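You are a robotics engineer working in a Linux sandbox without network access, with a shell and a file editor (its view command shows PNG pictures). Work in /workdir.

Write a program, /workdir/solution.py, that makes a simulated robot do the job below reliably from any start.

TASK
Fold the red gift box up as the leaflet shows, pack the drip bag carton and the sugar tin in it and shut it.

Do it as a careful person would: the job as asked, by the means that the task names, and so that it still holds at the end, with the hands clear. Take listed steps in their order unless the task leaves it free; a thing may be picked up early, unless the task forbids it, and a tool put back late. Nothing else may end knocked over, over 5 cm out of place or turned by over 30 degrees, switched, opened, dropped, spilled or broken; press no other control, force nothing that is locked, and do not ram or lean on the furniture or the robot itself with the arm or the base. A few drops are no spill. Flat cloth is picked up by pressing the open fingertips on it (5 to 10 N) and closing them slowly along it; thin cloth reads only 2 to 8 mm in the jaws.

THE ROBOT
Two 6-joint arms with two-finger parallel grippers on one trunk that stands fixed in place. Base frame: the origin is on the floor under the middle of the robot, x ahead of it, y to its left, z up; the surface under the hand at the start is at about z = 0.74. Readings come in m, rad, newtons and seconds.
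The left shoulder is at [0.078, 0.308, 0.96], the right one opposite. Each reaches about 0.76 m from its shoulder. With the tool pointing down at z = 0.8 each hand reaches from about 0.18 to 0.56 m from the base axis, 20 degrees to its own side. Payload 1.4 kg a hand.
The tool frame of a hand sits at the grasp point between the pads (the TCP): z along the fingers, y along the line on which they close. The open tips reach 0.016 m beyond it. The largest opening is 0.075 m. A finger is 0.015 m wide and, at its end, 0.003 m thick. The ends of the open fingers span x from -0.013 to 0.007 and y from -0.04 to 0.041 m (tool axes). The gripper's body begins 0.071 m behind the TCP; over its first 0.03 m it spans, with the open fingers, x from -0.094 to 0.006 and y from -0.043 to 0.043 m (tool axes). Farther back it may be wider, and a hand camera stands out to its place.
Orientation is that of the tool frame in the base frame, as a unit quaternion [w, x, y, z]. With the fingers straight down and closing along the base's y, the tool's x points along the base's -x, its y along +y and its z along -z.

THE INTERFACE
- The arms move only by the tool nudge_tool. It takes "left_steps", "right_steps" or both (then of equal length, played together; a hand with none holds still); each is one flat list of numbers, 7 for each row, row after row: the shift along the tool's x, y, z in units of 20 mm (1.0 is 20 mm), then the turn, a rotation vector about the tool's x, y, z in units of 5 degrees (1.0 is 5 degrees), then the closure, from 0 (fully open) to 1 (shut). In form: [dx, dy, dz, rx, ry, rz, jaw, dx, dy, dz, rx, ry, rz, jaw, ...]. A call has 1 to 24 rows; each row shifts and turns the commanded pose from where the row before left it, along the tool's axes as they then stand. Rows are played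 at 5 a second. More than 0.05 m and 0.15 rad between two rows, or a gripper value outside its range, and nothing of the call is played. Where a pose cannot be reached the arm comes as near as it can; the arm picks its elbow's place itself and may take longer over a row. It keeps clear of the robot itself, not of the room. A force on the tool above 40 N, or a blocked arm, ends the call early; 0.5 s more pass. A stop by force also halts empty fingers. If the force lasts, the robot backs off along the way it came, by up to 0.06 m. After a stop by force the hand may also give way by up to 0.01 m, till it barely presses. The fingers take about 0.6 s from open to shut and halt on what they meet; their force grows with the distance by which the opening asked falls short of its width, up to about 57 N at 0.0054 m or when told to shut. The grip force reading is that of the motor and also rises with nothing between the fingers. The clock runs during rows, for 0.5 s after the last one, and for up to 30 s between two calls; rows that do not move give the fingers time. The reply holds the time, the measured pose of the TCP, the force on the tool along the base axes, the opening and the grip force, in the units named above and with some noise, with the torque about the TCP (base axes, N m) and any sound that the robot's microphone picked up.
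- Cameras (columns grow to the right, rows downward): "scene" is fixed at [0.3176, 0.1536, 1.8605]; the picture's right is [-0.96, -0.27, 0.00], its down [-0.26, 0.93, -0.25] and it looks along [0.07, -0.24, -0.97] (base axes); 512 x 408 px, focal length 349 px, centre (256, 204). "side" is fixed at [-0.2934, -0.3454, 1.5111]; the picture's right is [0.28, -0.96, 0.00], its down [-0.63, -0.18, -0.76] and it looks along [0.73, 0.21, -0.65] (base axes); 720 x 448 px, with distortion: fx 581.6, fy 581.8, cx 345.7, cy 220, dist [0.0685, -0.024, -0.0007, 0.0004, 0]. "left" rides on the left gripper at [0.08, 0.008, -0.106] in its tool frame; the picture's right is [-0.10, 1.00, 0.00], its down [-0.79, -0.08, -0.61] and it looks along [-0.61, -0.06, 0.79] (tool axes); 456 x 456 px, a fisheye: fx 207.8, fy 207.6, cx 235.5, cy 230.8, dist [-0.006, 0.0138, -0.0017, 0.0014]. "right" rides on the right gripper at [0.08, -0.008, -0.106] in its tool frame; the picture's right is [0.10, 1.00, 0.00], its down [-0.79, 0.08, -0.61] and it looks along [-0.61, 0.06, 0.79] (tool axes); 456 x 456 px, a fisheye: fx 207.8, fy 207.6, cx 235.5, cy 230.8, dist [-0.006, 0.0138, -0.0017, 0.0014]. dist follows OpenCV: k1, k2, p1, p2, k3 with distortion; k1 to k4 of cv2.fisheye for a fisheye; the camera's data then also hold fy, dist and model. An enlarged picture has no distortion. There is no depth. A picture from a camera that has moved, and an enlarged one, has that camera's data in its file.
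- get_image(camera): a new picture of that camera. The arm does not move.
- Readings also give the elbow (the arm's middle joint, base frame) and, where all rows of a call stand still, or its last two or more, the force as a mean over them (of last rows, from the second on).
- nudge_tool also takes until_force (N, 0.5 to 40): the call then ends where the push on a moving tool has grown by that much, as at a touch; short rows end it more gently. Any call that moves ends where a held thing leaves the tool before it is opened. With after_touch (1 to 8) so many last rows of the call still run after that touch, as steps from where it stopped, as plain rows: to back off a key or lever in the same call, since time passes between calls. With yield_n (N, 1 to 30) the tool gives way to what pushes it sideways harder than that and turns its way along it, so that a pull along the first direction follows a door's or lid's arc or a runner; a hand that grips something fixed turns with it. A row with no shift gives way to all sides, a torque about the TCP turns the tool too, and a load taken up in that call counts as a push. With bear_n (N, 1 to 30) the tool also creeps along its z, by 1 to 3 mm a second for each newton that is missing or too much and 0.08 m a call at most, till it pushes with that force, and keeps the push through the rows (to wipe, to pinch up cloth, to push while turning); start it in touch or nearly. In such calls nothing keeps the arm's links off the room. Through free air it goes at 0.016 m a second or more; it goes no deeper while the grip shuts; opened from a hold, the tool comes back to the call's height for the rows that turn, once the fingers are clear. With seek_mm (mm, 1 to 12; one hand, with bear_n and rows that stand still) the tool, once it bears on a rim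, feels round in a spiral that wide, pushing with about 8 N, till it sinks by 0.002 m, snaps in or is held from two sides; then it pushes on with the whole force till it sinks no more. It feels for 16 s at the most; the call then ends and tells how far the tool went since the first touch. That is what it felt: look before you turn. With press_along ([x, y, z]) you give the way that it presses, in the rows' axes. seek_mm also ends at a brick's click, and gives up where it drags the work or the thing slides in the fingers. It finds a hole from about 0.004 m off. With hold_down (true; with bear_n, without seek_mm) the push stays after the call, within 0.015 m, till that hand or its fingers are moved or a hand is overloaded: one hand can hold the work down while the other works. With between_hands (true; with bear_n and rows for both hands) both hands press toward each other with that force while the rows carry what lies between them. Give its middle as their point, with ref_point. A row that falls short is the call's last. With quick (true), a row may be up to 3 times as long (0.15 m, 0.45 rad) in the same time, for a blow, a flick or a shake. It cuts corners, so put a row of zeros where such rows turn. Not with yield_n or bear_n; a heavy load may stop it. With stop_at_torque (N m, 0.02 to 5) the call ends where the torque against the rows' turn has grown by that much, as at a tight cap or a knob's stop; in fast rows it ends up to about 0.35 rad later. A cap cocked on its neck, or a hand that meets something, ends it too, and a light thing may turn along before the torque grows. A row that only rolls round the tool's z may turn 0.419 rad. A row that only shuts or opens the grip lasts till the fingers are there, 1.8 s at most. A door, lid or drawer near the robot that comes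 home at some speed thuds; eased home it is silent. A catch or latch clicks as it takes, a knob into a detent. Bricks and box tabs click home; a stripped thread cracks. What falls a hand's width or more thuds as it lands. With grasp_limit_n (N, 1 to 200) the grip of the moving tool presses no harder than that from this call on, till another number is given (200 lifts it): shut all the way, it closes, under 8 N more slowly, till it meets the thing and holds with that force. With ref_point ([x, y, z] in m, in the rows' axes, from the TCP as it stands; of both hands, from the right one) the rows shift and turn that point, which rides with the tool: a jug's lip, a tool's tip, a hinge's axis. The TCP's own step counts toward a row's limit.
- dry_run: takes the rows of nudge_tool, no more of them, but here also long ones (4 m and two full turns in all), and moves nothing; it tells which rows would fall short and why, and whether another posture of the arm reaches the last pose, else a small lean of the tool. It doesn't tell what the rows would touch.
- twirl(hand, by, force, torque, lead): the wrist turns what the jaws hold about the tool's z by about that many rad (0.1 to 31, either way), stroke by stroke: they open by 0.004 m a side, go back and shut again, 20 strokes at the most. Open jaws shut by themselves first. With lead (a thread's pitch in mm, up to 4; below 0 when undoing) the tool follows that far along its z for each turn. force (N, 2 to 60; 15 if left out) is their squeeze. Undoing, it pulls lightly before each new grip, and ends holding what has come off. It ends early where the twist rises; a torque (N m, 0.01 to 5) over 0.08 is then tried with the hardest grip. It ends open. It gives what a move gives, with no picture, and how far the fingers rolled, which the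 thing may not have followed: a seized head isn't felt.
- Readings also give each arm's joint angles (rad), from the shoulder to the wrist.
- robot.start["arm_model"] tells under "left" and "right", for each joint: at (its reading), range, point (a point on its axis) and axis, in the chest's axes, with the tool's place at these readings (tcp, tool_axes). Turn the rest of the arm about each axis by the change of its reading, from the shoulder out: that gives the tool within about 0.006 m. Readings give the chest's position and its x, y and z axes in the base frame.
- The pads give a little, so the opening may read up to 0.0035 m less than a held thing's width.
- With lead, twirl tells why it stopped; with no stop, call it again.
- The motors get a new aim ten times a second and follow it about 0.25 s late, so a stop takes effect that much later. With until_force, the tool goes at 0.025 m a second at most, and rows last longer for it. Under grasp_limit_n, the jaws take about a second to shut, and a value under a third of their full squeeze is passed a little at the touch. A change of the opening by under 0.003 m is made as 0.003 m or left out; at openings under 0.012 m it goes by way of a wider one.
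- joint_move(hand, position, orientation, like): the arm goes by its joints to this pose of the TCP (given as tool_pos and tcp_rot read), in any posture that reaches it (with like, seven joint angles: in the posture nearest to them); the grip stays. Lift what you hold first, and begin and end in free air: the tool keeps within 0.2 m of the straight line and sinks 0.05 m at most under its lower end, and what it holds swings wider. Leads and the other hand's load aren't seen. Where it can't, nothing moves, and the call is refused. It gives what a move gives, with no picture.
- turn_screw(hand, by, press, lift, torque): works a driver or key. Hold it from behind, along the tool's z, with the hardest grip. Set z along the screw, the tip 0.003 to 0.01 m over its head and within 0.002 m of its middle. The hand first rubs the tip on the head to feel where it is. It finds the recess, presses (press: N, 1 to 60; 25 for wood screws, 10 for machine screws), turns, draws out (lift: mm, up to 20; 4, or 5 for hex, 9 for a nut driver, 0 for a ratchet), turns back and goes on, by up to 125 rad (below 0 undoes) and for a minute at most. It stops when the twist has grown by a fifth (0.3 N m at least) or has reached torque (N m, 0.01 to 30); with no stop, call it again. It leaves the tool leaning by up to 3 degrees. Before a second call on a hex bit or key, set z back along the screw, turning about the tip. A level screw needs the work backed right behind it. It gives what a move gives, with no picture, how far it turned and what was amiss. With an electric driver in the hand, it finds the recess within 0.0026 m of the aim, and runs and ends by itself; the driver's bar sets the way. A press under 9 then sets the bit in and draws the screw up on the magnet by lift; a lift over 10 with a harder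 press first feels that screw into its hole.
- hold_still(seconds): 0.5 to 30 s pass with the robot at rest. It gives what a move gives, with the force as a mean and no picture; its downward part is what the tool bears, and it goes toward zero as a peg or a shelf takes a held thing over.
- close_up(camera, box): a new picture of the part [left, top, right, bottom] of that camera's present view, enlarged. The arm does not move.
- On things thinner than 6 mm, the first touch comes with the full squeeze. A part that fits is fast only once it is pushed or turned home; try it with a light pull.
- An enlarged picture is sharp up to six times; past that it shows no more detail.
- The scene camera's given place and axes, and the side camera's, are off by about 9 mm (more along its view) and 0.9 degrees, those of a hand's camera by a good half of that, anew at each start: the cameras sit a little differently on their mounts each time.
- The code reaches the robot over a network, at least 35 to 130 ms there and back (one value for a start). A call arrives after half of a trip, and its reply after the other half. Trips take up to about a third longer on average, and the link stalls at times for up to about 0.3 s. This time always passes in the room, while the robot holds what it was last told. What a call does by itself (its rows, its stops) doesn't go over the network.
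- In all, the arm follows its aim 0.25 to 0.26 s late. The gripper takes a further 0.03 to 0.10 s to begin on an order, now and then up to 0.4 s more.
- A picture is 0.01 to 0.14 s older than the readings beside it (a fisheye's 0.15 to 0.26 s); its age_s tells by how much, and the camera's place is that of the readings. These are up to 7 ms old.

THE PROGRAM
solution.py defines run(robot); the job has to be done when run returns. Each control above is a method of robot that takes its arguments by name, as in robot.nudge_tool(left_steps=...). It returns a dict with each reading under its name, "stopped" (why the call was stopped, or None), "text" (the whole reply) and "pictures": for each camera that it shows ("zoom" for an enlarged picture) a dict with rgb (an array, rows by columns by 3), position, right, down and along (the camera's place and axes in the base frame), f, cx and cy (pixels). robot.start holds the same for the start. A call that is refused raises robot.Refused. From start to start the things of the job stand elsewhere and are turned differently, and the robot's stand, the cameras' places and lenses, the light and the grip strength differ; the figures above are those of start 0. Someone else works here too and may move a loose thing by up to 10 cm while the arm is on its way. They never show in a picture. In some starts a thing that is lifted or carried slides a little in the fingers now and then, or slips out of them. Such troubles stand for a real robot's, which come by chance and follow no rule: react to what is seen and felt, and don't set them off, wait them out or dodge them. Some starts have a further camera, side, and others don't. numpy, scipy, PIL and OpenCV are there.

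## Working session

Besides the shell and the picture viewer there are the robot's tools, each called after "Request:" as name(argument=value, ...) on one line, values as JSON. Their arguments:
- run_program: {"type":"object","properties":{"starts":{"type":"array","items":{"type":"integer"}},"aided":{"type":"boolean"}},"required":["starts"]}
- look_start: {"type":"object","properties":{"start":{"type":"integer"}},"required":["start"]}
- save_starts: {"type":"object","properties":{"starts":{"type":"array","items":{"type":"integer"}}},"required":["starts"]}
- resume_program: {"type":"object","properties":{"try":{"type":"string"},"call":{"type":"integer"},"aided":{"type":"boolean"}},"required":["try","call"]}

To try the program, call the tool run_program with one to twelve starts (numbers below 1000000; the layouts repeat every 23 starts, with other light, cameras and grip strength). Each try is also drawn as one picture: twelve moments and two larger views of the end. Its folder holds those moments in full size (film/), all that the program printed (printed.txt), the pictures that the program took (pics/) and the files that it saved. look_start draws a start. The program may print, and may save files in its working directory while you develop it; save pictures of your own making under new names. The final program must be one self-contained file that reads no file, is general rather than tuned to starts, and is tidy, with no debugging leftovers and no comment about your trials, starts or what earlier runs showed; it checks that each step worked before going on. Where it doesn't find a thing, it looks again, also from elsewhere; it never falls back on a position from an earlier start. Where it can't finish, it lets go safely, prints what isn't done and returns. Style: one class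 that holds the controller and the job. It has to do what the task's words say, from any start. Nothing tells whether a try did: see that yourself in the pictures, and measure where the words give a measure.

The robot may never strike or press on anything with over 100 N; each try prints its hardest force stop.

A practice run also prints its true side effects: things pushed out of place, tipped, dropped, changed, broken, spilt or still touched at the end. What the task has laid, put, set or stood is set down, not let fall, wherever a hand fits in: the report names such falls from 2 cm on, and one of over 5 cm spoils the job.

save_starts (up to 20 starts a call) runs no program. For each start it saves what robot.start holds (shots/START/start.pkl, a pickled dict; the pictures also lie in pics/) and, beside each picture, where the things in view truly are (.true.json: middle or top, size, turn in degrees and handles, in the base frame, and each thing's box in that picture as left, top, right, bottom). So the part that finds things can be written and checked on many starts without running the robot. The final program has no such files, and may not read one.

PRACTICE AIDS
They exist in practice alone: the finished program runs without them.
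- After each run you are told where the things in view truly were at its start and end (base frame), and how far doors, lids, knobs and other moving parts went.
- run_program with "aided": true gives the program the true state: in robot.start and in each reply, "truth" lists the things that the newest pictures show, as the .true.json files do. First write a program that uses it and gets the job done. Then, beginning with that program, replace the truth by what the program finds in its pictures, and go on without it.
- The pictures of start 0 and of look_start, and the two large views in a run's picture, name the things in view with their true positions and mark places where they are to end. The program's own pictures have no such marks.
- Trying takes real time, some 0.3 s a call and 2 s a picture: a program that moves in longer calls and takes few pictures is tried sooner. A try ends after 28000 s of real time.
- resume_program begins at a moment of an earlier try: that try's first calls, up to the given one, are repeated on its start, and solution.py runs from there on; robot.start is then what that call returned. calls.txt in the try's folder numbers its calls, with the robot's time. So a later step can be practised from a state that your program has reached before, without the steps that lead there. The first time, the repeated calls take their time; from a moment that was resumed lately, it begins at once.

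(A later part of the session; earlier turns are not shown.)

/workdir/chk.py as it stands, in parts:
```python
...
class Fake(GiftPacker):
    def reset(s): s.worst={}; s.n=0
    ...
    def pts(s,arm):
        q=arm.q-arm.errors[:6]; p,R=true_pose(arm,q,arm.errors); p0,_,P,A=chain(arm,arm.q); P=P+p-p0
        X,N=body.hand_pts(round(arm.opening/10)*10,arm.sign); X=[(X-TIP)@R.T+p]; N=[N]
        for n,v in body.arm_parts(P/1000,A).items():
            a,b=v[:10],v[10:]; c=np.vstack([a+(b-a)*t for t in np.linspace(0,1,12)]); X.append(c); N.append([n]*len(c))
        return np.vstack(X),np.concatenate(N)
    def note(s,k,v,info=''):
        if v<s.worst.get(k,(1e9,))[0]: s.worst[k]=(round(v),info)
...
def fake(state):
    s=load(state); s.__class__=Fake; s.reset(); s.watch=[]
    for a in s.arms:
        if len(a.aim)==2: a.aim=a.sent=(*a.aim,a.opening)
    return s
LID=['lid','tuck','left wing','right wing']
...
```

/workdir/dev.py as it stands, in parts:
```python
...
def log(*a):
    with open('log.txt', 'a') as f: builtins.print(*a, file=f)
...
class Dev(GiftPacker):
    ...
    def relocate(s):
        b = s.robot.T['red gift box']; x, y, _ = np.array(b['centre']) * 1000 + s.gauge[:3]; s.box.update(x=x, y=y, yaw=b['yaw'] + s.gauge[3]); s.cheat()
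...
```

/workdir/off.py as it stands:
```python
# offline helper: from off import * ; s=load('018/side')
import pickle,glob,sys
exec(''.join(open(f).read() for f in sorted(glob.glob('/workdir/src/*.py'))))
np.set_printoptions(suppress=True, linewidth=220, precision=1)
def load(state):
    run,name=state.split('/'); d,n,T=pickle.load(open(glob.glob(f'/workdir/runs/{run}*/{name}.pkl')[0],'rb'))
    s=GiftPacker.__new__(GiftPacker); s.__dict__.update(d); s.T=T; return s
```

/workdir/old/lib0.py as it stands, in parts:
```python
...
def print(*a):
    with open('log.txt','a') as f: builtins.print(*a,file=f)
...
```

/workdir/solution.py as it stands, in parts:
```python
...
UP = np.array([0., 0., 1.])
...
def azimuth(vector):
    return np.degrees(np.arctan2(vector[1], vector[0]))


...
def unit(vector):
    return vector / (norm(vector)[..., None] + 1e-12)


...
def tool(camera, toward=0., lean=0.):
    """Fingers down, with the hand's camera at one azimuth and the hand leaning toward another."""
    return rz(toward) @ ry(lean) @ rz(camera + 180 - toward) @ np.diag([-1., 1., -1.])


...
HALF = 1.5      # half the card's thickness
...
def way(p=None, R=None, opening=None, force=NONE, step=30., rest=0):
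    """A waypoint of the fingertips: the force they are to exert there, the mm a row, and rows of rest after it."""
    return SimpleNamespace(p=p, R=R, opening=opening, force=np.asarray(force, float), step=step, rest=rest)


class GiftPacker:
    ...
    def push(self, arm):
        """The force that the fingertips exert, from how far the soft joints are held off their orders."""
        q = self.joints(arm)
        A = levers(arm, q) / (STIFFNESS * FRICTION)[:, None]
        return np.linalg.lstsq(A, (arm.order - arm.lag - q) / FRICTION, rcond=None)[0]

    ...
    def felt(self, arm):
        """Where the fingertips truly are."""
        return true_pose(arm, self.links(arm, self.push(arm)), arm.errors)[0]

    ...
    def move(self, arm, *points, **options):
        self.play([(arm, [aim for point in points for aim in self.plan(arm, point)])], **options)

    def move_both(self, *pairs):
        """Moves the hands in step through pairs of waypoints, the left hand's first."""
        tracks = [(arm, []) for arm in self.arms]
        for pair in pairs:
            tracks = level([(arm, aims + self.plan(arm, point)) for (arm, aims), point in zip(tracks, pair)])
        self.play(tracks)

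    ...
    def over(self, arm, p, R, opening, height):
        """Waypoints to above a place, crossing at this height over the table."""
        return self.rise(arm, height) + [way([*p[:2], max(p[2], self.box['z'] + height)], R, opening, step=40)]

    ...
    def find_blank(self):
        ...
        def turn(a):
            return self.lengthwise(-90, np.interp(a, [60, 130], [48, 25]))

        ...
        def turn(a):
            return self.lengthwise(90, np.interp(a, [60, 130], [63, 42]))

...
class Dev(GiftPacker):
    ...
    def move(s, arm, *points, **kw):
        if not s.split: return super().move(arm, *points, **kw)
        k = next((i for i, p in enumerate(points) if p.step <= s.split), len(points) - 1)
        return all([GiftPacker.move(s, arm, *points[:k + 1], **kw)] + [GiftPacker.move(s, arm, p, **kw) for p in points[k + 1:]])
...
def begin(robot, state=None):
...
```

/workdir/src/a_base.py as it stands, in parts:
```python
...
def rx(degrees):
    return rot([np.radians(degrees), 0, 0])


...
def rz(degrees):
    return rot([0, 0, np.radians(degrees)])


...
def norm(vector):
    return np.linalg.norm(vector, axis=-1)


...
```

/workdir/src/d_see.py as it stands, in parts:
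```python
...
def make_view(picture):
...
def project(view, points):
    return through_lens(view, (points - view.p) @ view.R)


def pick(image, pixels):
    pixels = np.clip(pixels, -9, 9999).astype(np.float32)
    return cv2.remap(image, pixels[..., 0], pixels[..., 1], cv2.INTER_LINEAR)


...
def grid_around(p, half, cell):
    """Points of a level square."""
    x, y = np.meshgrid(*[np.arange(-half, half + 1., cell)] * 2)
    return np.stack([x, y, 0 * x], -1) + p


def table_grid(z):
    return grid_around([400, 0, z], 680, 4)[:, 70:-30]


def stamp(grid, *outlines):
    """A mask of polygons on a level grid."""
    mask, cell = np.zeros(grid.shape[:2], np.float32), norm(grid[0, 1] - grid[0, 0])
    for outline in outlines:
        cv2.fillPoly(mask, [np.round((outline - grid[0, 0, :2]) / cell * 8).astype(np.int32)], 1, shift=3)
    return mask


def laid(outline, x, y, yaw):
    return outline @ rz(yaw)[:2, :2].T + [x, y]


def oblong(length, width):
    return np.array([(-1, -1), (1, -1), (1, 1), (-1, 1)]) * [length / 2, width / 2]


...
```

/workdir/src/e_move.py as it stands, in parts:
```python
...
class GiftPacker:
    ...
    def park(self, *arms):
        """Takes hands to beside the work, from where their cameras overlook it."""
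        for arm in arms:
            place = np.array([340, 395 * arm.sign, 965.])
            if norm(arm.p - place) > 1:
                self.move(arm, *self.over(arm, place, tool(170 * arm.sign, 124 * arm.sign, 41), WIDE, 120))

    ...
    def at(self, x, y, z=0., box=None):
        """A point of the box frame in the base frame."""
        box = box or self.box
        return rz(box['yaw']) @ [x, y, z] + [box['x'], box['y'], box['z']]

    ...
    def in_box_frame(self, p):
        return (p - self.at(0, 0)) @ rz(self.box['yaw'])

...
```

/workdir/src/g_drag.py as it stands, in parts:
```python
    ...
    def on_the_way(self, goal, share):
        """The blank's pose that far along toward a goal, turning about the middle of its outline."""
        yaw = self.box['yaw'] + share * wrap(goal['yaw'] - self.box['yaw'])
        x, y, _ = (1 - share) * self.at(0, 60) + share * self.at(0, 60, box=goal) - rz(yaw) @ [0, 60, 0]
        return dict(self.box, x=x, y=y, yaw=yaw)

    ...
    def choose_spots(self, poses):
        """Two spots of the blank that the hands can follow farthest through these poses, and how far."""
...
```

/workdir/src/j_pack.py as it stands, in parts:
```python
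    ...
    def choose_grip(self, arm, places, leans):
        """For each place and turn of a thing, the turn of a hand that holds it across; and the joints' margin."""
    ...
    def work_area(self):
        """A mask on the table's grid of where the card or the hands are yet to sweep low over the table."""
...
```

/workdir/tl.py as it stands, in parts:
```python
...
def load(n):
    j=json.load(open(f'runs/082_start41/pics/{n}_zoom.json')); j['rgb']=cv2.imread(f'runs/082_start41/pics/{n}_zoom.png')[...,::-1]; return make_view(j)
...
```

```bash
cd /workdir && python - <<'E'
import pickle, glob, re, numpy as np, solution as S, cv2
seen={}; tabs={}
for r in sorted(glob.glob('runs/0[7-9]*')):
    n=int(r.split('start')[1].split('_')[0]) if re.search(r'start\d+',r) else None
    fs=sorted(glob.glob(r+'/c*.pkl'), key=lambda f:int(re.search(r'c(\d+)\.pkl',f)[1]))
    if not fs: continue
    try: d,_,T=pickle.load(open(fs[-1],'rb'))
    except Exception as e: continue
    tabs[n%23]=fs[0]
    if 'leaflet' in T: seen[n%23]=(T['leaflet']['centre'],T['leaflet']['yaw'])
for k in sorted(seen): print(k,seen[k])
print(sorted(tabs))
# top-down rectified views of all 23 layouts
tiles=[]
for n in range(23):
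    st=pickle.load(open(f'shots/{n}/start.pkl','rb')); v=S.make_view(st['pictures']['scene'])
    g=S.grid_around([500,0,741],750,5)[:,70:-70]
    im=S.pick(v.image,S.project(v,g)).astype(np.uint8).transpose(1,0,2)[::-1,::-1].copy()
    x0=g[0,-1,0]; y0=g[-1,0,1]
    P=lambda x,y:(int((y0-y)/5),int((x0-x)/5))
    for x in (400,600): cv2.line(im,P(x,750),P(x,-750),(0,0,255),1)
    for y in (-300,0,300): cv2.line(im,P(100,y),P(900,y),(0,0,255),1)
    cv2.putText(im,str(n),(3,14),0,.5,(0,0,0),2); tiles.append(im)
tiles.append(0*tiles[0])
cv2.imwrite('m0.png',np.vstack([np.hstack(tiles[i:i+4]) for i in range(0,24,4)])[...,::-1])
E
```

```text
0 ([0.64, -0.488, 0.876], -119.0)
1 ([0.805, -0.258, 0.866], -94.0)
2 ([0.755, -0.289, 0.869], -76.0)
3 ([0.755, -0.335, 0.878], -97.0)
4 ([0.778, -0.048, 0.876], -86.0)
5 ([0.945, -0.256, 0.881], -82.0)
6 ([0.858, -0.321, 0.863], -84.0)
7 ([0.772, -0.451, 0.876], -93.0)
8 ([0.866, -0.225, 0.867], -68.0)
9 ([0.892, -0.144, 0.877], -76.0)
10 ([0.777, -0.289, 0.866], -95.0)
11 ([0.796, -0.254, 0.879], -88.0)
12 ([0.716, -0.42, 0.877], -99.0)
13 ([0.715, -0.455, 0.865], -100.0)
14 ([0.878, -0.416, 0.873], -100.0)
15 ([0.683, -0.389, 0.874], -108.0)
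16 ([0.829, -0.249, 0.869], -89.0)
17 ([0.799, -0.416, 0.878], -96.0)
18 ([0.762, -0.273, 0.88], -80.0)
19 ([0.818, -0.438, 0.879], -106.0)
20 ([0.792, -0.165, 0.882], -88.0)
21 ([0.801, -0.369, 0.864], -96.0)
22 ([0.82, -0.255, 0.874], -88.0)
[0, 1, 2, 3, 4, 5, 6, 7, 8, 9, 10, 11, 12, 13, 14, 15, 16, 17, 18, 19, 20, 21, 22]
```

View /workdir/m0.png

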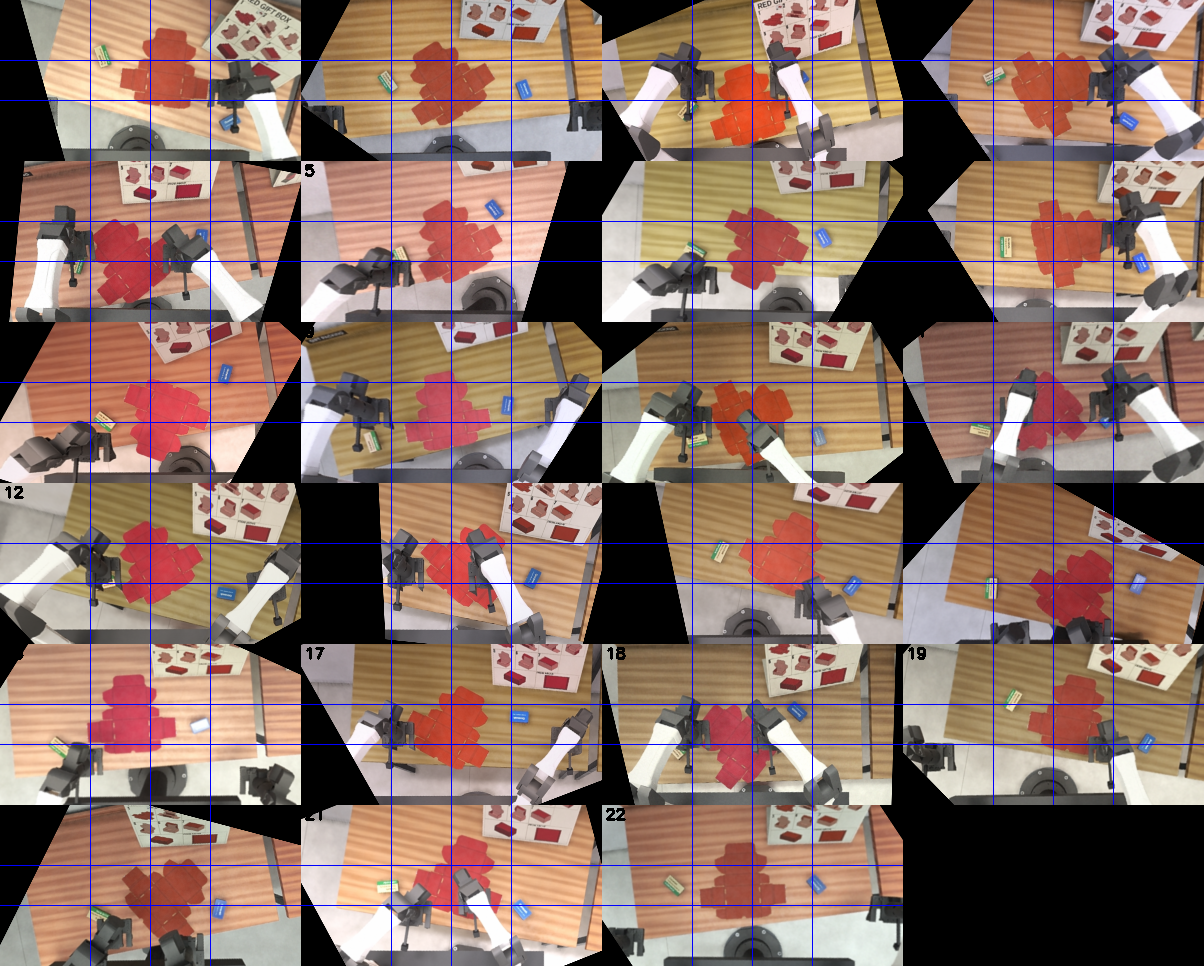

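```bash
cd /workdir && cat > st.py <<'E'
import pickle, glob, re, numpy as np, solution as S, cv2
np.set_printoptions(suppress=True, precision=0, linewidth=200)
def states(run): return sorted(glob.glob(f'runs/{run}/c*.pkl'), key=lambda f:int(re.search(r'c(\d+)\.pkl',f)[1]))
def load(f):
    d,_,T=pickle.load(open(f if f.endswith('pkl') else f'runs/{f}.pkl','rb')); s=S.GiftPacker.__new__(S.GiftPacker); s.__dict__.update(d); s.T=T; return s
def top(m): return np.ascontiguousarray(np.swapaxes(m,0,1)[::-1,::-1])
E
python - <<'E'
from st import *
for f in states('094_start116')[1:]:
    s=load(f); poses=[s.on_the_way(s.sideways,x) for x in np.linspace(0,1,17)]
    sp,c=s.choose_spots(poses); print([round(s.box[k]) for k in('x','y','yaw')],sp.ravel(),c,[round(poses[max(c,2)-1][k]) for k in('x','y','yaw')])
t=[]
for r in ('094_start116/c81','094_start130/c82','094_start130/c603'):
    s=load(r); t.append(top(np.dstack([s.work_area()*200, s.bare_table*200,(s.table>0)*120]).astype(np.uint8)))
cv2.imwrite('m0.png',np.hstack(t))
for f in states('094_start130')[:6]+states('094_start130')[-13:-6]:
    s=load(f); p,yaw=s.places['sugar tin']
    print(f[-8:],(S.stamp(S.table_grid(0), S.laid(S.oblong(*S.THING_OUTLINE), *p[:2], yaw)) * s.work_area()).sum(), round(s.choose_grip(s.right,[(p - 13 * S.UP, yaw), (s.at(0, 0, 8, s.home), s.home['yaw'])],S.PACKING_LEANS)[1],1),end='; ')
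print()
for r in sorted(glob.glob('runs/09[24]*')):
    print(r[-8:], open(r+'/log.txt').read().count('>> drag'),end='; ')
E
```

```text
[443, -11, -59] [-55. 190.  55. -80.] 17 [420, -50, 0]
[449, -23, -31] [-55. 240.  55. -80.] 17 [420, -50, 0]
[453, -30, -26] [-55. 240.  55. -80.] 17 [420, -50, 0]
[453, -38, -23] [-55. 240.  55. -80.] 17 [420, -50, 0]
[451, -39, -21] [-55. 240.  55. -80.] 17 [420, -50, 0]
[448, -42, -18] [-55. 240.  55. -80.] 17 [420, -50, 0]
[444, -41, -15] [-55. 240.  55. -80.] 17 [420, -50, 0]
[441, -41, -14] [-55. 240.  55. -80.] 17 [420, -50, 0]
[439, -41, -12] [-55. 240.  55. -80.] 17 [420, -50, 0]
/c62.pkl 89.0 17.7; /c82.pkl 6.0 23.4; c102.pkl 2.0 22.7; c122.pkl 2.0 22.6; c142.pkl 2.0 22.1; c162.pkl 0.0 21.1; c572.pkl 6.0 21.4; c603.pkl 6.0 21.3; c623.pkl 6.0 21.2; c643.pkl 6.0 20.9; c663.pkl 6.0 20.7; c683.pkl 6.0 20.9; c703.pkl 2.0 20.5; 
start100 4; start101 2; start105 3; start106 3; start110 2; start113 3; _start92 3; _start94 2; _start95 5; _start96 2; _start98 3; _start99 1; start116 9; start120 2; start125 2; start126 2; start127 2; start130 2; start131 4; start132 3; start134 3; start135 2; start137 3; _start92 3; 
```

View /workdir/m0.png

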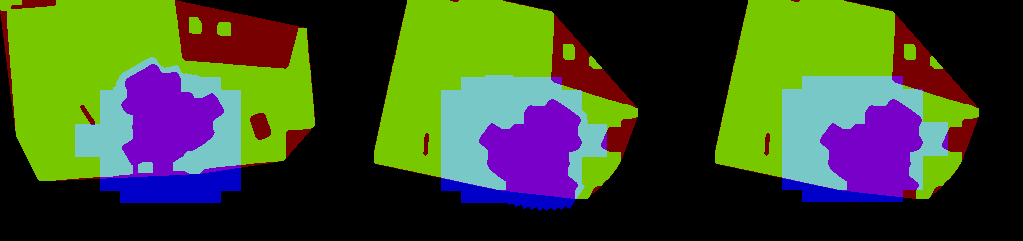

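```bash
cd /workdir && sed -n '364,369p' runs/094_start130/calls.txt | cut -c1-330; ls runs/094_start130 | grep -v pkl; cat t.py | head -50; grep -n "^def \|^[A-Z]" body.py | head -20
```

```text
364 855.6 s nudge_tool
365 861.0 s nudge_tool
366 864.5 s nudge_tool
367 865.2 s joint_move
368 866.0 s joint_move
369 867.3 s nudge_tool
calls.txt
film
film.png
log.txt
pics
printed.txt
solution.py
from chk import *
import sys
for hx,sg in ((400,1),(425,-1)):
    s=fake('018/side'); print('====',hx,sg)
    s.hind,s.fore=s.arms[::sg]; s.home=dict(x=hx,y=0,yaw=-90); s.box.update(x=max(hx,420),y=-50*sg,yaw=90-90*sg)
    def do(f,*a,watch=[]):
        s.watch=watch; f(0,*a); s.park(*sorted(s.arms,key=lambda a:norm(a.force))); s.tell(f.__name__)
    do(s.slant_lid); do(s.raise_front); do(s.push_front_over); do(s.draw_back_up); do(s.push_back_over); do(s.turn_box)
    for a in s.arms: do(s.fold_ears,a,watch=LID)
    for w in (78,94): s.box.update(front=w,back=w); do(s.set_walls,watch=LID+['right front ear','right back ear'])
    for a in s.arms[::-1]: do(s.slant_side,a,watch=LID); do(s.fold_side,a,watch=LID)
    for a in s.arms: do(s.fold_wing,a)
    do(s.fold_tuck); do(s.shut_lid)
3:def boxv(lo,hi): return np.array([[x,y,z] for x in(lo[0],hi[0]) for y in(lo[1],hi[1]) for z in(lo[2],hi[2])],float)
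4:def cyl(a,b,r,n=10):
8:FS=[(16,-6,6,2.5),(-12,-28,6,7),(-45,-56,6,19),(-58,-90,6,23),(-66,-92,6,23)]
9:def hand_parts(opening,side=1):
22:def arm_parts(P,A):
26:def surf(V,step=5):
34:def hand_pts(opening,side):
40:def all_pts(arm,q,opening,side):
45:def plate_dist(X,N):
47:def pair_dist(a,b):
```

```bash
cd /workdir && cat body.py | sed -n 20,50p; cat chk.py; ls runs/094_start130/film
```

```text
    P['cam']=boxv((74,-12+8*side,-131),(103,12+8*side,-101))
    return P
def arm_parts(P,A):
    P=P*1000
    return {'upper':cyl(P[1],P[2],38),'fore':cyl(P[2]+0.25*(P[3]-P[2])+60*np.cross(P[3]-P[2],A[2])/252*.75,P[3],34),
            'j4':cyl(P[3]-36*A[3],P[3]+36*A[3],33),'j5':cyl(P[4]-5*np.sign(A[4]@(P[4]-P[5]))*A[4],P[4]+58*np.sign(A[4]@(P[4]-P[5]))*A[4],33)}
def surf(V,step=5):
    H=ConvexHull(V); out=[V]
    for t in H.simplices:
        a,b,c=V[t]; n=int(max(np.linalg.norm(a-b),np.linalg.norm(a-c),np.linalg.norm(b-c))/step)+1
        i,j=np.mgrid[:n+1,:n+1]; m=i+j<=n
        out.append(a+np.outer(i[m]/n,b-a)+np.outer(j[m]/n,c-a))
    X=np.vstack(out); _,k=np.unique(np.round(X/(step*.7)).astype(int),axis=0,return_index=True); return X[np.sort(k)]
_c={}
def hand_pts(opening,side):
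    k=(round(opening),side)
    if k not in _c:
        P=hand_parts(k[0],side); S=[(n,surf(v,2.5 if n[0]=='f' else 5)) for n,v in P.items()]
        _c[k]=(np.vstack([s for n,s in S]),np.concatenate([[n]*len(s) for n,s in S]))
    return _c[k]
def all_pts(arm,q,opening,side):
    p,R,P,A=arm.fk(q); X,N=hand_pts(opening,side); X=[X@R.T+p*1000]; N=[N]
    for n,v in arm_parts(P,A).items():
        a,b=v[:10],v[10:]; s=np.vstack([a+(b-a)*t for t in np.linspace(0,1,12)]+[a.mean(0)[None],b.mean(0)[None]]); X.append(s); N.append([n]*len(s))
    return np.vstack(X),np.concatenate(N)
def plate_dist(X,N):
    m=N!='upper'; d=np.linalg.norm(np.maximum(np.maximum([-60,-400,850]-X[m],X[m]-[170,400,893]),0),axis=1); i=d.argmin(); return d[i],N[m][i]
def pair_dist(a,b):
    d,j=cKDTree(a[0]).query(b[0][::3],distance_upper_bound=80); i=d.argmin()
    return (d[i],a[1][j[i]],b[1][::3][i]) if np.isfinite(d[i]) else (80,'','')
from off import *
import body
from scipy.spatial import cKDTree
def log(*a): pass
class Fake(GiftPacker):
    def reset(s): s.worst={}; s.n=0
    def wait(s,t): pass
    def shot(s,*a): pass
    clicked=False; latched=set(); nudged={}; nudge_aims={k:87-2*k[1] for k in NUDGES}
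    def play(s,*a,**k): s.clicked=True
    def joints(s,arm): return arm.order-arm.lag-levers(arm,arm.q)@arm.force/STIFFNESS
    def felt(s,arm): return arm.p
    def gap(s,arm): return max(arm.opening,2.2)
    def pts(s,arm):
        q=arm.q-arm.errors[:6]; p,R=true_pose(arm,q,arm.errors); p0,_,P,A=chain(arm,arm.q); P=P+p-p0
        X,N=body.hand_pts(round(arm.opening/10)*10,arm.sign); X=[(X-TIP)@R.T+p]; N=[N]
        for n,v in body.arm_parts(P/1000,A).items():
            a,b=v[:10],v[10:]; c=np.vstack([a+(b-a)*t for t in np.linspace(0,1,12)]); X.append(c); N.append([n]*len(c))
        return np.vstack(X),np.concatenate(N)
    def note(s,k,v,info=''):
        if v<s.worst.get(k,(1e9,))[0]: s.worst[k]=(round(v),info)
    def order(s,arm):
        r=super().order(arm); p,R=true_pose(arm,arm.q-arm.errors[:6],arm.errors); s.n+=1
        at=(rz(-s.box['yaw'])@(arm.p-s.at(0,0))).round().astype(int).tolist(); w=arm.name[0]
        m=np.degrees(norm(rotvec(R@arm.R.T)))+norm(p-arm.p)
        if m>2: s.note(w+' IK',-m,f'{at} q{arm.q.round(1).tolist()}')
        if norm(arm.p-getattr(arm,'last',0))<8: return r
        arm.last=arm.p; X,N=me=s.pts(arm)
        d,n=body.plate_dist(X,N)
        if d<25: s.note(w+' plate',d,f'{n}{at}')
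        d,a,b=body.pair_dist(me,s.pts(s.other(arm)))
        if d<25: s.note(w+' hands',d,f'{a}/{b}{at}')
        z=np.where(np.char.startswith(N,'f0'),99,X[:,2]-s.box['z']); i=z.argmin()
        if z[i]<8: s.note(w+' table',z[i],f'{N[i]}{at}')
        for name,(Rp,t) in frames(s.box).items():
            if name not in s.watch: continue
            Y=(X-t)@Rp; near=np.nonzero(abs(Y[:,2])<4)[0]
            if len(near):
                dd=[-cv2.pointPolygonTest(PANELS[name].outline,tuple(Y[i,:2]),True) for i in near]; i=int(np.argmin(dd))
                if dd[i]<2: s.note(f'{w} hits {name}',dd[i],f'{N[near[i]]}{at}')
        return r
    def tell(s,*a):
        if s.worst: print(a[0],'|','; '.join(f'{k} {v[0]} {v[1]}' for k,v in s.worst.items()))
        s.reset()
def fake(state):
    s=load(state); s.__class__=Fake; s.reset(); s.watch=[]
    for a in s.arms:
        if len(a.aim)==2: a.aim=a.sent=(*a.aim,a.opening)
    return s
LID=['lid','tuck','left wing','right wing']
def panel_pts(box,names):
    out={}
    for n in names:
        o=PANELS[n].outline; x,y=np.meshgrid(np.arange(o[:,0].min(),o[:,0].max(),4),np.arange(o[:,1].min(),o[:,1].max(),4))
        g=np.array([[a,b,0] for a,b in zip(x.ravel(),y.ravel()) if cv2.pointPolygonTest(o,(float(a),float(b)),False)>=0]+list(RIMS[n][0])); R,t=frames(box)[n]; out[n]=g@R.T+t
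    return cKDTree(np.vstack(list(out.values())))
def pose(s,arm,p,R,opening=0):
    arm.q,m=solve(arm,p,R); arm.p,arm.R,arm.opening=p,R,opening
    lim=np.minimum(arm.q-arm.errors[:6]-arm.low,arm.high-arm.q+arm.errors[:6])[[0,3,4,5]].min()
    return (np.degrees(lim) if m<2 else -m)
def gaps(s,arm,tree,skip=0):
    X,N=me=s.pts(arm); far=norm(X-arm.p)>skip
    return round(tree.query(X[far])[0].min()), round((X[norm(X-arm.p)>25,2]-s.box['z']).min()), round(body.pair_dist(me,s.pts(s.other(arm)))[0]), round(body.plate_dist(X,N)[0])
00_0s.png
01_50s.png
02_112s.png
03_190s.png
04_342s.png
05_512s.png
06_713s.png
07_883s.png
08_1210s.png
09_1457s.png
10_1890s.png
11_2068s.png
```

```bash
cd /workdir && cat off.py | head -20; cat > t2.py <<'E'
from chk import *
import sys
LF={15:([683,-389,874],-108),0:([640,-488,876],-119),4:([778,-48,876],-86)}
class F2(Fake):
    def order(s,arm):
        r=super().order(arm); X,N=s.pts(arm)
        for k,(c,yaw) in LF.items():
            Y=(X-c)@rz(yaw); at=s.in_box_frame(arm.p).round().astype(int).tolist()
            d=norm(np.maximum(abs(Y)-[210,96,132],0)); i=d.argmin()
            if d[i]<15: s.note(f'{arm.name[0]} bbox{k}',d[i],f'{N[i]}{at}{X[i].round()}')
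            Z=(Y-[0,-96,-132])@rx(60)-[0,148,0]; d=norm(np.maximum(abs(Z)-[210,148,2],0)); i=d.argmin()
            if d[i]<40: s.note(f'{arm.name[0]} sheet{k}',d[i],f'{N[i]}{at}')
        return r
    def tell(s,*a):
        w={k:v for k,v in s.worst.items() if 'bbox' in k or 'sheet' in k or 'IK' in k}
        if w: print(a[0],'|','; '.join(f'{k} {v[0]} {v[1]}' for k,v in w.items()))
        s.reset()
if __name__=='__main__':
  for hx,sg in ((405,-1),):
    s=fake('094_start130/c226'); s.__class__=F2
    s.hind,s.fore=s.arms[::sg]; s.home=dict(x=hx,y=0,yaw=-90); s.box.update(x=max(hx,420),y=-50*sg,yaw=90-90*sg)
    def do(f,*a,watch=[]):
        s.watch=watch; f(0,*a); s.park(*sorted(s.arms,key=lambda a:norm(a.force))); s.tell(f.__name__)
    do(s.slant_lid); do(s.raise_front); do(s.push_front_over); do(s.draw_back_up); do(s.push_back_over); do(s.turn_box)
    for a in s.arms: do(s.fold_ears,a,watch=LID)
    for w in (78,94): s.box.update(front=w,back=w); do(s.set_walls,watch=LID+['right front ear','right back ear'])
    for a in s.arms[::-1]: do(s.slant_side,a,watch=LID); do(s.fold_side,a,watch=LID)
    for a in s.arms: do(s.fold_wing,a)
    do(s.fold_tuck); do(s.shut_lid)
E
python t2.py; grep -A3 "STOPPED 366" runs/094_start130/log.txt | cut -c1-200; python - <<'E'
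from st import *
s=load('094_start130/c362'); print({k:round(v) for k,v in s.box.items()}); np.set_printoptions(precision=2); print(s.right.low,s.right.high,s.right.errors[:6])
E
```

```text
# offline helper: from off import * ; s=load('018/side')
import pickle,glob,sys
exec(''.join(open(f).read() for f in sorted(glob.glob('/workdir/src/*.py'))))
np.set_printoptions(suppress=True, linewidth=220, precision=1)
def load(state):
    run,name=state.split('/'); d,n,T=pickle.load(open(glob.glob(f'/workdir/runs/{run}*/{name}.pkl')[0],'rb'))
    s=GiftPacker.__new__(GiftPacker); s.__dict__.update(d); s.T=T; return s
push_back_over | r bbox0 0 j5[0, 290, 90][ 551. -452.  892.]; r bbox15 4 j5[0, 301, 120][ 560. -445.  945.]
fold_ears | r bbox15 0 j5[238, 63, 119][ 568. -437.  980.]; r bbox0 0 j5[264, 42, 136][ 546. -468.  989.]; r sheet15 9 j5[186, 106, 54]; r sheet0 16 j5[186, 106, 54]
set_walls | r bbox0 0 j5[237, 35, 133][ 562. -434.  987.]; r bbox15 0 j5[230, 39, 129][ 570. -427.  980.]; r sheet15 3 j5[169, 92, 74]; r sheet0 13 j5[169, 92, 74]
fold_wing | r bbox15 7 j5[185, 58, 159][ 574. -391.  976.]; r bbox0 8 j5[185, 58, 159][ 571. -397.  995.]
shut_lid | l bbox4 5 j5[-39, 85, 84][664. 157. 942.]
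   STOPPED 366 stopped in row 15 (right hand): the arm was blocked (forearm on something outside); the commanded pose is now the measured one
   IK MISS 374 (11, 'right', [501.0, -195.0, 865.0], [-0.11, 1.25, 0.69, 1.52, 0.51, -0.17])
[380]  dbox [-1  0  0  0  0] 
>> set_walls 1
{'floor': 0, 'front': 77, 'back': 76, 'lid': -35, 'tuck': 0, 'left front ear': 91, 'left back ear': 90, 'left wing': 1, 'left outer': -1, 'left top': 1, 'left inner': 1, 'right front ear': 90, 'right back ear': 90, 'right wing': 0, 'right outer': -1, 'right top': 0, 'right inner': 0, 'z': 745, 'x': 404, 'y': -5, 'yaw': -91}
[-2.58 -1.54  0.03 -1.54  0.03 -2.06] [3.02 2.06 3.05 1.54 3.11 2.06] [ 0.   -0.01 -0.    0.01  0.01  0.01]
```

```bash
cd /workdir && grep -c '>> drag' runs/0[678]*/log.txt | sed 's/runs.//; s/_start/:/; s/.log.txt//' | awk -F: '$3>0{printf "%s:%s ", $2,$3}'; cat > main4.tmp <<'E'
def main(robot):
    s=begin(robot,'094_start116/c90')
    def test(name, spots, N, turn, step=20, opening=0, pull=3):
        y0=s.box['yaw']; d=22 if y0<-18 else -22
        goal=dict(s.box,yaw=y0+d); c=s.at(0,60)-rz(y0+d)@[0,60,0]; goal.update(x=c[0],y=c[1]); m0=s.at(0,60)
        poses=[s.on_the_way(goal,x) for x in np.linspace(0,1,9)]
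        tracks=np.array([[s.at(*spot,HALF,pose) for pose in poses] for spot in spots])
        for arm,track in zip(s.arms,tracks): s.move(arm,*s.over(arm,track[0],turn(arm,track[0]),opening,90),way(track[0]+15*UP))
        pairs=[[way(track[0],step=6) for track in tracks],[way(force=-N*UP,step=6)]*2]
        for i in range(1,tracks.shape[1]):
            pairs.append([way(track[i],turn(arm,track[i]),force=pull*unit(track[i]-track[i-1])-N*UP,step=step) for arm,track in zip(s.arms,tracks)])
        s.move_both(*pairs)
        o=[(a.name[0],(s.felt(a)-a.p).round(),s.push(a)) for a in s.arms]; ends=[s.felt(a) for a in s.arms]
        s.move_both([way(s.felt(arm),force=-4*UP,step=6) for arm in s.arms]); s.move_both([way(arm.p+40*UP,step=10) for arm in s.arms])
        s.park(*s.arms); s.find_blank()
        log(name,'want',d,'got %.1f'%(s.box['yaw']-y0),'shift',(s.at(0,60)-m0)[:2].round(),'slip',*[(s.in_box_frame(e)[:2]-p).round() for e,p in zip(ends,spots)],*[x for t in o for x in t])
    A=[(-55,240),(55,-80)]
    def plane(arm,p): t=azimuth(arm.points[0]-p); return tool(t,t,20)
    def flat(arm,p): t=azimuth(arm.points[0]-p); return tool(t,t,0)
    test('base',A,8,s.drag_turn)
    test('N16',A,16,s.drag_turn,pull=7)
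    test('plane',A,8,plane)
    test('plane open',A,8,plane,opening=20)
    test('flat',[(0,240),(-55,-80)],8,flat)
    test('ears',[(110,180),(-115,-80)],8,s.drag_turn)
    test('slow',A,8,s.drag_turn,step=2)
E
./mk - < main4.tmp 2>&1 | tail -1; cat mk | tail -2; tail -2 solution.py
```

```text
46:3 48:2 49:2 50:2 52:2 53:2 55:2 56:1 60:3 67:5 49:2 51:2 54:4 56:1 57:2 58:2 61:2 62:4 24:5 40:5 41:2 42:4 43:2 45:3 49:2 54:4 if [ -z "$1" ]; then cat src/*.py > solution.py; else cat src/*.py dev.py > solution.py; cat "$1" >> solution.py; fi
python -m py_compile solution.py
    test('ears',[(110,180),(-115,-80)],8,s.drag_turn)
    test('slow',A,8,s.drag_turn,step=2)
```

Request:
resume_program(try="094_start116", call=90, aided=true)

```text
start 116: the program ran to its end; ended at 313 s after 65 calls; force stops 0; side effects: none; picture: runs/095_start116/film.png
truly, at the start (base frame, m): red gift box middle [0.446, -0.007, 0.737], turned -59.0 degrees; drip bag carton middle [0.507, 0.315, 0.745], turned -146.0 degrees; red gift box inside top [0.45, -0.005, 0.739], turned -59.0 degrees; sugar tin middle [0.461, -0.354, 0.745], turned -160.0 degrees; red gift box left front ear middle [0.317, 0.048, 0.737], turned to -0.0 degrees (shut 90.0, open 0.0); red gift box left inner wall middle [0.348, 0.154, 0.737], turned to 0.0 degrees (shut 90.0, open 0.0); red gift box left wall top middle [0.365, 0.127, 0.737], turned to 0.0 degrees (shut 90.0, open 0.0); red gift box left outer wall middle [0.382, 0.098, 0.737], turned to -0.0 degrees (shut 90.0, open 0.0); red gift box front wall middle [0.375, -0.05, 0.737], turned to 0.0 degrees (shut 90.0, open 0.0); red gift box left back ear middle [0.457, 0.133, 0.737], turned to 0.0 degrees (shut 90.0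, open 0.0); red gift box back wall middle [0.518, 0.037, 0.737], turned to -0.0 degrees (shut 90.0, open 0.0); red gift box left lid wing middle [0.534, 0.168, 0.737], turned to 0.0 degrees (shut 90.0, open 0.0); red gift box right front ear middle [0.435, -0.146, 0.737], turned to -0.0 degrees (shut 90.0, open 0.0); red gift box right outer wall middle [0.51, -0.112, 0.737], turned to -0.0 degrees (shut 90.0, open 0.0); red gift box lid middle [0.588, 0.079, 0.737], turned to -0.0 degrees (shut 90.0, open 0.0)
truly, at the end (base frame, m): red gift box middle [0.478, -0.024, 0.737], turned -23.0 degrees; drip bag carton middle [0.541, 0.365, 0.745], turned -146.0 degrees; red gift box inside top [0.479, -0.021, 0.739], turned -23.0 degrees; sugar tin middle [0.461, -0.354, 0.745], turned -160.0 degrees; red gift box left lid wing middle [0.446, 0.169, 0.737], turned to 0.0 degrees (shut 90.0, open 0.0); red gift box tuck flap middle [0.572, 0.201, 0.737], turned to -0.0 degrees (shut 90.0, open 0.0); red gift box front wall middle [0.446, -0.101, 0.737], turned to -0.0 degrees (shut 90.0, open 0.0); red gift box left back ear middle [0.404, 0.095, 0.737], turned to 0.0 degrees (shut 90.0, open 0.0); red gift box right front ear middle [0.551, -0.144, 0.737], turned to 0.0 degrees (shut 90.0, open 0.0); red gift box left front ear middle [0.341, -0.056, 0.737], turned to 0.0 degrees (shut 90.0, open 0.0); red gift box lid middle [0.541, 0.128, 0.737], turned to -0.0 degrees (shut 90.0, open 0.0); red gift box left inner wall middle [0.304, 0.048, 0.737], turned to 0.0 degrees (shut 90.0, open 0.0); red gift box left wall top middle [0.334, 0.036, 0.737], turned to -0.0 degrees (shut 90.0, open 0.0)
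truly, parts that move: red gift box left front ear turns from 90 (shut) to 0 (open) degrees: -0 at the start, -0 to -0 on the way, 0 at the end; red gift box left inner wall turns from 90 (shut) to 0 (open) degrees: 0 at the start, 0 to 0 on the way, 0 at the end; red gift box left wall top turns from 90 (shut) to 0 (open) degrees: 0 at the start, 0 to 0 on the way, -0 at the end; red gift box left outer wall turns from 90 (shut) to 0 (open) degrees: -0 at the start, -0 to -0 on the way, 0 at the end; red gift box front wall turns from 90 (shut) to 0 (open) degrees: 0 at the start, 0 to 0 on the way, -0 at the end; red gift box left back ear turns from 90 (shut) to 0 (open) degrees: 0 at the start, 0 to 0 on the way, 0 at the end; red gift box back wall turns from 90 (shut) to 0 (open) degrees: -0 at the start, -0 to -0 on the way, 0 at the end; red gift box left lid wing turns from 90 (shut) to 0 (open) degrees: 0 at the start, 0 to 0 on the way, 0 at the end
```

```bash
cd /workdir && ./L | cut -c1-200
```

```text
base want 22 got 15.0 shift [-2. 4.] slip [-14. -7.] [11. -1.] l [6. 3. 1.] [-3.2 -0.7 -8.6] r [-10. -2. 0.] [5. 1.7 -10.4]
N16 want -22 got -15.2 shift [0. -6.] slip [10. 7.] [-22. -5.] l [-9. 1. -1.] [8.4 -2.6 -18.1] r [-4. -2. 1.] [-6. 2.7 -17.6]
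plane want 22 got 10.8 shift [8. 3.] slip [-33. -17.] [11. 3.] l [8. -0. -1.] [-4.7 -0.1 -5.2] r [-10. -2. 1.] [4.9 1. -10.]
plane open want 22 got 9.4 shift [10. 3.] slip [-39. -19.] [11. 4.] l [9. 0. -1.] [-4.8 -0.5 -4.5] r [-11. -5. 0.] [4.2 1.7 -9.5]
 IK MISS 127 (5, 'left', [532.0, 208.0, 827.0], [0.19, 1.29, 0.36, 1.49, 1.57, 0.0])
 IK MISS 129 (46, 'left', [596.0, 182.0, 739.0], [0.22, 1.46, 0.36, 1.11, 1.57, 0.0])
 IK MISS 130 (45, 'left', [595.0, 181.0, 739.0], [0.22, 1.46, 0.36, 1.12, 1.57, 0.0])
 IK MISS 131 (47, 'left', [593.0, 180.0, 778.0], [0.22, 1.38, 0.36, 1.18, 1.57, 0.01])
 IK MISS 132 (61, 'left', [593.0, 180.0, 857.0], [0.22, 1.23, 0.36, 1.27, 1.57, 0.01])
flat want -22 got -14.2 shift [6. -3.] slip [16. -5.] [-26. 13.] l [-3. -2. -1.] [4.4 -1.7 -8.7] r [1. 4. -0.] [-2. 2. -7.5]
 IK MISS 137 (30, 'left', [654.0, 90.0, 827.0], [0.24, 1.34, 0.36, 0.88, 1.35, 0.52])
 IK MISS 139 (23, 'left', [654.0, 90.0, 739.0], [0.25, 1.51, 0.36, 0.76, 1.35, 0.51])
ears want 22 got 17.6 shift [-6. 4.] slip [0. 4.] [13. -14.] l [3. -2. 1.] [-1.9 2.7 -8.8] r [-5. -2. 1.] [3. -1.4 -10.5]
slow want -22 got -15.3 shift [2. -6.] slip [7. 7.] [-16. -4.] l [-11. 1. -1.] [5.1 -1.1 -10.3] r [3. -5. 1.] [-2.5 1.6 -9.7]
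```

```bash
cd /workdir && cat > main4.tmp <<'E'
def main(robot):
    s=begin(robot,'094_start116/c90'); first=dict(s.box)
    def test(name, goal, spots, N, turn, step=20, opening=0, pull=3, n=17, chunk=99):
        b0=dict(s.box); m0=s.at(0,60)
        poses=[s.on_the_way(goal,x) for x in np.linspace(0,1,n)]
        tracks=np.array([[s.at(*spot,HALF,pose) for pose in poses] for spot in spots])
        for arm,track in zip(s.arms,tracks): s.move(arm,*s.over(arm,track[0],turn(arm,track[0]),opening,90),way(track[0]+15*UP))
        pairs=[[way(track[0],step=6) for track in tracks],[way(force=-N*UP,step=6)]*2]
        for i in range(1,tracks.shape[1]):
            pairs.append([way(track[i],turn(arm,track[i]),force=pull*unit(track[i]-track[i-1])-N*UP,step=step) for arm,track in zip(s.arms,tracks)])
        for i in range(0,len(pairs),chunk):
            s.move_both(*pairs[i:i+chunk]); s.relocate(); ends=[s.felt(a) for a in s.arms]
            log('  slip',*[x for a,e,p in zip(s.arms,ends,spots) for x in ((s.in_box_frame(e)-[*p,0]).round().astype(int),s.push(a).round().astype(int))])
        s.move_both([way(s.felt(arm),force=-4*UP,step=6) for arm in s.arms]); s.move_both([way(arm.p+40*UP,step=10) for arm in s.arms])
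        s.park(*s.arms); s.find_blank()
        log(name,'yaw %.0f of %.0f'%(s.box['yaw']-b0['yaw'],goal['yaw']-b0['yaw']),'shift',(s.at(0,60)-m0)[:2].round(),'of',(s.at(0,60,box=goal)-m0)[:2].round())
    A=[(-55,240),(55,-80)]
    test('base',s.sideways,A,8,s.drag_turn,chunk=3)
    test('back',first,A,14,s.drag_turn,pull=6)
    test('N14',s.sideways,A,14,s.drag_turn,pull=6)
    test('back',first,A,14,s.drag_turn,pull=6)
    test('wide',s.sideways,[(0,250),(-115,-80)],14,s.drag_turn,pull=6)
    test('back',first,A,14,s.drag_turn,pull=6)
    test('wing',s.sideways,[(-110,180),(115,-80)],14,s.drag_turn,pull=6)
E
./mk - < main4.tmp
```

```text
(no output)
```

Request:
resume_program(try="094_start116", call=90, aided=true)

```text
start 116: the program ran to its end; ended at 323 s after 74 calls; force stops 0; side effects: none; picture: runs/096_start116/film.png
truly, at the start (base frame, m): red gift box middle [0.446, -0.007, 0.737], turned -59.0 degrees; drip bag carton middle [0.507, 0.315, 0.745], turned -146.0 degrees; red gift box inside top [0.45, -0.005, 0.739], turned -59.0 degrees; sugar tin middle [0.461, -0.354, 0.745], turned -160.0 degrees; red gift box left front ear middle [0.317, 0.048, 0.737], turned to -0.0 degrees (shut 90.0, open 0.0); red gift box left inner wall middle [0.348, 0.154, 0.737], turned to 0.0 degrees (shut 90.0, open 0.0); red gift box left wall top middle [0.365, 0.127, 0.737], turned to 0.0 degrees (shut 90.0, open 0.0); red gift box left outer wall middle [0.382, 0.098, 0.737], turned to -0.0 degrees (shut 90.0, open 0.0); red gift box front wall middle [0.375, -0.05, 0.737], turned to 0.0 degrees (shut 90.0, open 0.0); red gift box left back ear middle [0.457, 0.133, 0.737], turned to 0.0 degrees (shut 90.0, open 0.0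); red gift box back wall middle [0.518, 0.037, 0.737], turned to -0.0 degrees (shut 90.0, open 0.0); red gift box left lid wing middle [0.534, 0.168, 0.737], turned to 0.0 degrees (shut 90.0, open 0.0); red gift box right front ear middle [0.435, -0.146, 0.737], turned to -0.0 degrees (shut 90.0, open 0.0); red gift box right outer wall middle [0.51, -0.112, 0.737], turned to -0.0 degrees (shut 90.0, open 0.0); red gift box lid middle [0.588, 0.079, 0.737], turned to -0.0 degrees (shut 90.0, open 0.0)
truly, at the end (base frame, m): red gift box middle [0.428, -0.039, 0.737], turned -3.0 degrees; drip bag carton middle [0.541, 0.365, 0.745], turned -146.0 degrees; red gift box inside top [0.428, -0.035, 0.739], turned -3.0 degrees; sugar tin middle [0.461, -0.354, 0.745], turned -160.0 degrees; red gift box tuck flap middle [0.438, 0.204, 0.737], turned to 0.0 degrees (shut 90.0, open 0.0); red gift box left lid wing middle [0.332, 0.131, 0.737], turned to -0.0 degrees (shut 90.0, open 0.0); red gift box left front ear middle [0.311, -0.117, 0.737], turned to 0.1 degrees (shut 90.0, open 0.0); red gift box front wall middle [0.424, -0.123, 0.737], turned to 0.0 degrees (shut 90.0, open 0.0); red gift box lid middle [0.435, 0.126, 0.737], turned to 0.0 degrees (shut 90.0, open 0.0); red gift box right front ear middle [0.538, -0.127, 0.737], turned to 0.0 degrees (shut 90.0, open 0.0); red gift box right lid wing middle [0.538, 0.122, 0.737], turned to 0.1 degrees (shut 90.0, open 0.0); red gift box left back ear middle [0.318, 0.048, 0.737], turned to 0.0 degrees (shut 90.0, open 0.0); red gift box left outer wall middle [0.305, -0.034, 0.737], turned to -0.0 degrees (shut 90.0, open 0.0); red gift box left wall top middle [0.272, -0.033, 0.737], turned to -0.0 degrees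 (shut 90.0, open 0.0); red gift box back wall middle [0.431, 0.044, 0.737], turned to -0.0 degrees (shut 90.0, open 0.0)
truly, parts that move: red gift box left front ear turns from 90 (shut) to 0 (open) degrees: -0 at the start, -0 to 0.1 on the way, 0.1 at the end; red gift box left inner wall turns from 90 (shut) to 0 (open) degrees: 0 at the start, 0 to 0 on the way, -0 at the end; red gift box left wall top turns from 90 (shut) to 0 (open) degrees: 0 at the start, 0 to 0 on the way, -0 at the end; red gift box left outer wall turns from 90 (shut) to 0 (open) degrees: -0 at the start, -0 to -0 on the way, -0 at the end; red gift box front wall turns from 90 (shut) to 0 (open) degrees: 0 at the start, 0 to 0 on the way, 0 at the end; red gift box left back ear turns from 90 (shut) to 0 (open) degrees: 0 at the start, 0 to 0 on the way, 0 at the end; red gift box back wall turns from 90 (shut) to 0 (open) degrees: -0 at the start, -0 to -0 on the way, -0 at the end; red gift box left lid wing turns from 90 (shut) to 0 (open) degrees: 0 at the start, 0 to 0 on the way, -0 at the end
```

```bash
cd /workdir && ./L | cut -c1-200
```

```text
 slip [-4 -3 2] [-3 0 -8] [-2 -3 2] [2 -2 -8]
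 slip [-15 -8 2] [-3 0 -8] [0 -3 2] [3 -2 -9]
 slip [-38 -15 0] [-5 0 -6] [0 -4 2] [4 -1 -10]
 slip [-64 -26 0] [-4 -1 -7] [0 -5 3] [4 0 -10]
 slip [-86 -41 0] [-5 -2 -5] [0 -5 2] [5 1 -10]
 slip [-114 -66 0] [-4 -2 -6] [0 -4 2] [4 2 -10]
base yaw 6 of 31 shift [-1. -5.] of [-60. -18.]
 slip [0 1 0] [8 0 -16] [-8 -1 3] [-5 3 -14]
back yaw -4 of -6 shift [-2. 4.] of [1. 5.]
 slip [-82 -35 0] [-8 -3 -11] [2 -5 2] [6 5 -15]
N14 yaw 10 of 29 shift [-9. -6.] of [-58. -17.]
 slip [3 3 1] [9 -1 -19] [-9 2 3] [-4 4 -15]
back yaw -8 of -12 shift [2. 5.] of [12. 8.]
 slip [-12 -2 3] [-6 -1 -15] [4 -16 1] [1 -5 -14]
wide yaw 24 of 27 shift [-49. -11.] of [-51. -15.]
 slip [22 9 0] [12 -2 -23] [-9 6 2] [-2 6 -15]
back yaw -16 of -28 shift [28. 7.] of [58. 14.]
 slip [-9 -9 1] [-5 -3 -14] [0 0 2] [4 5 -14]
wing yaw 16 of 19 shift [-22. -5.] of [-30. -11.]
```

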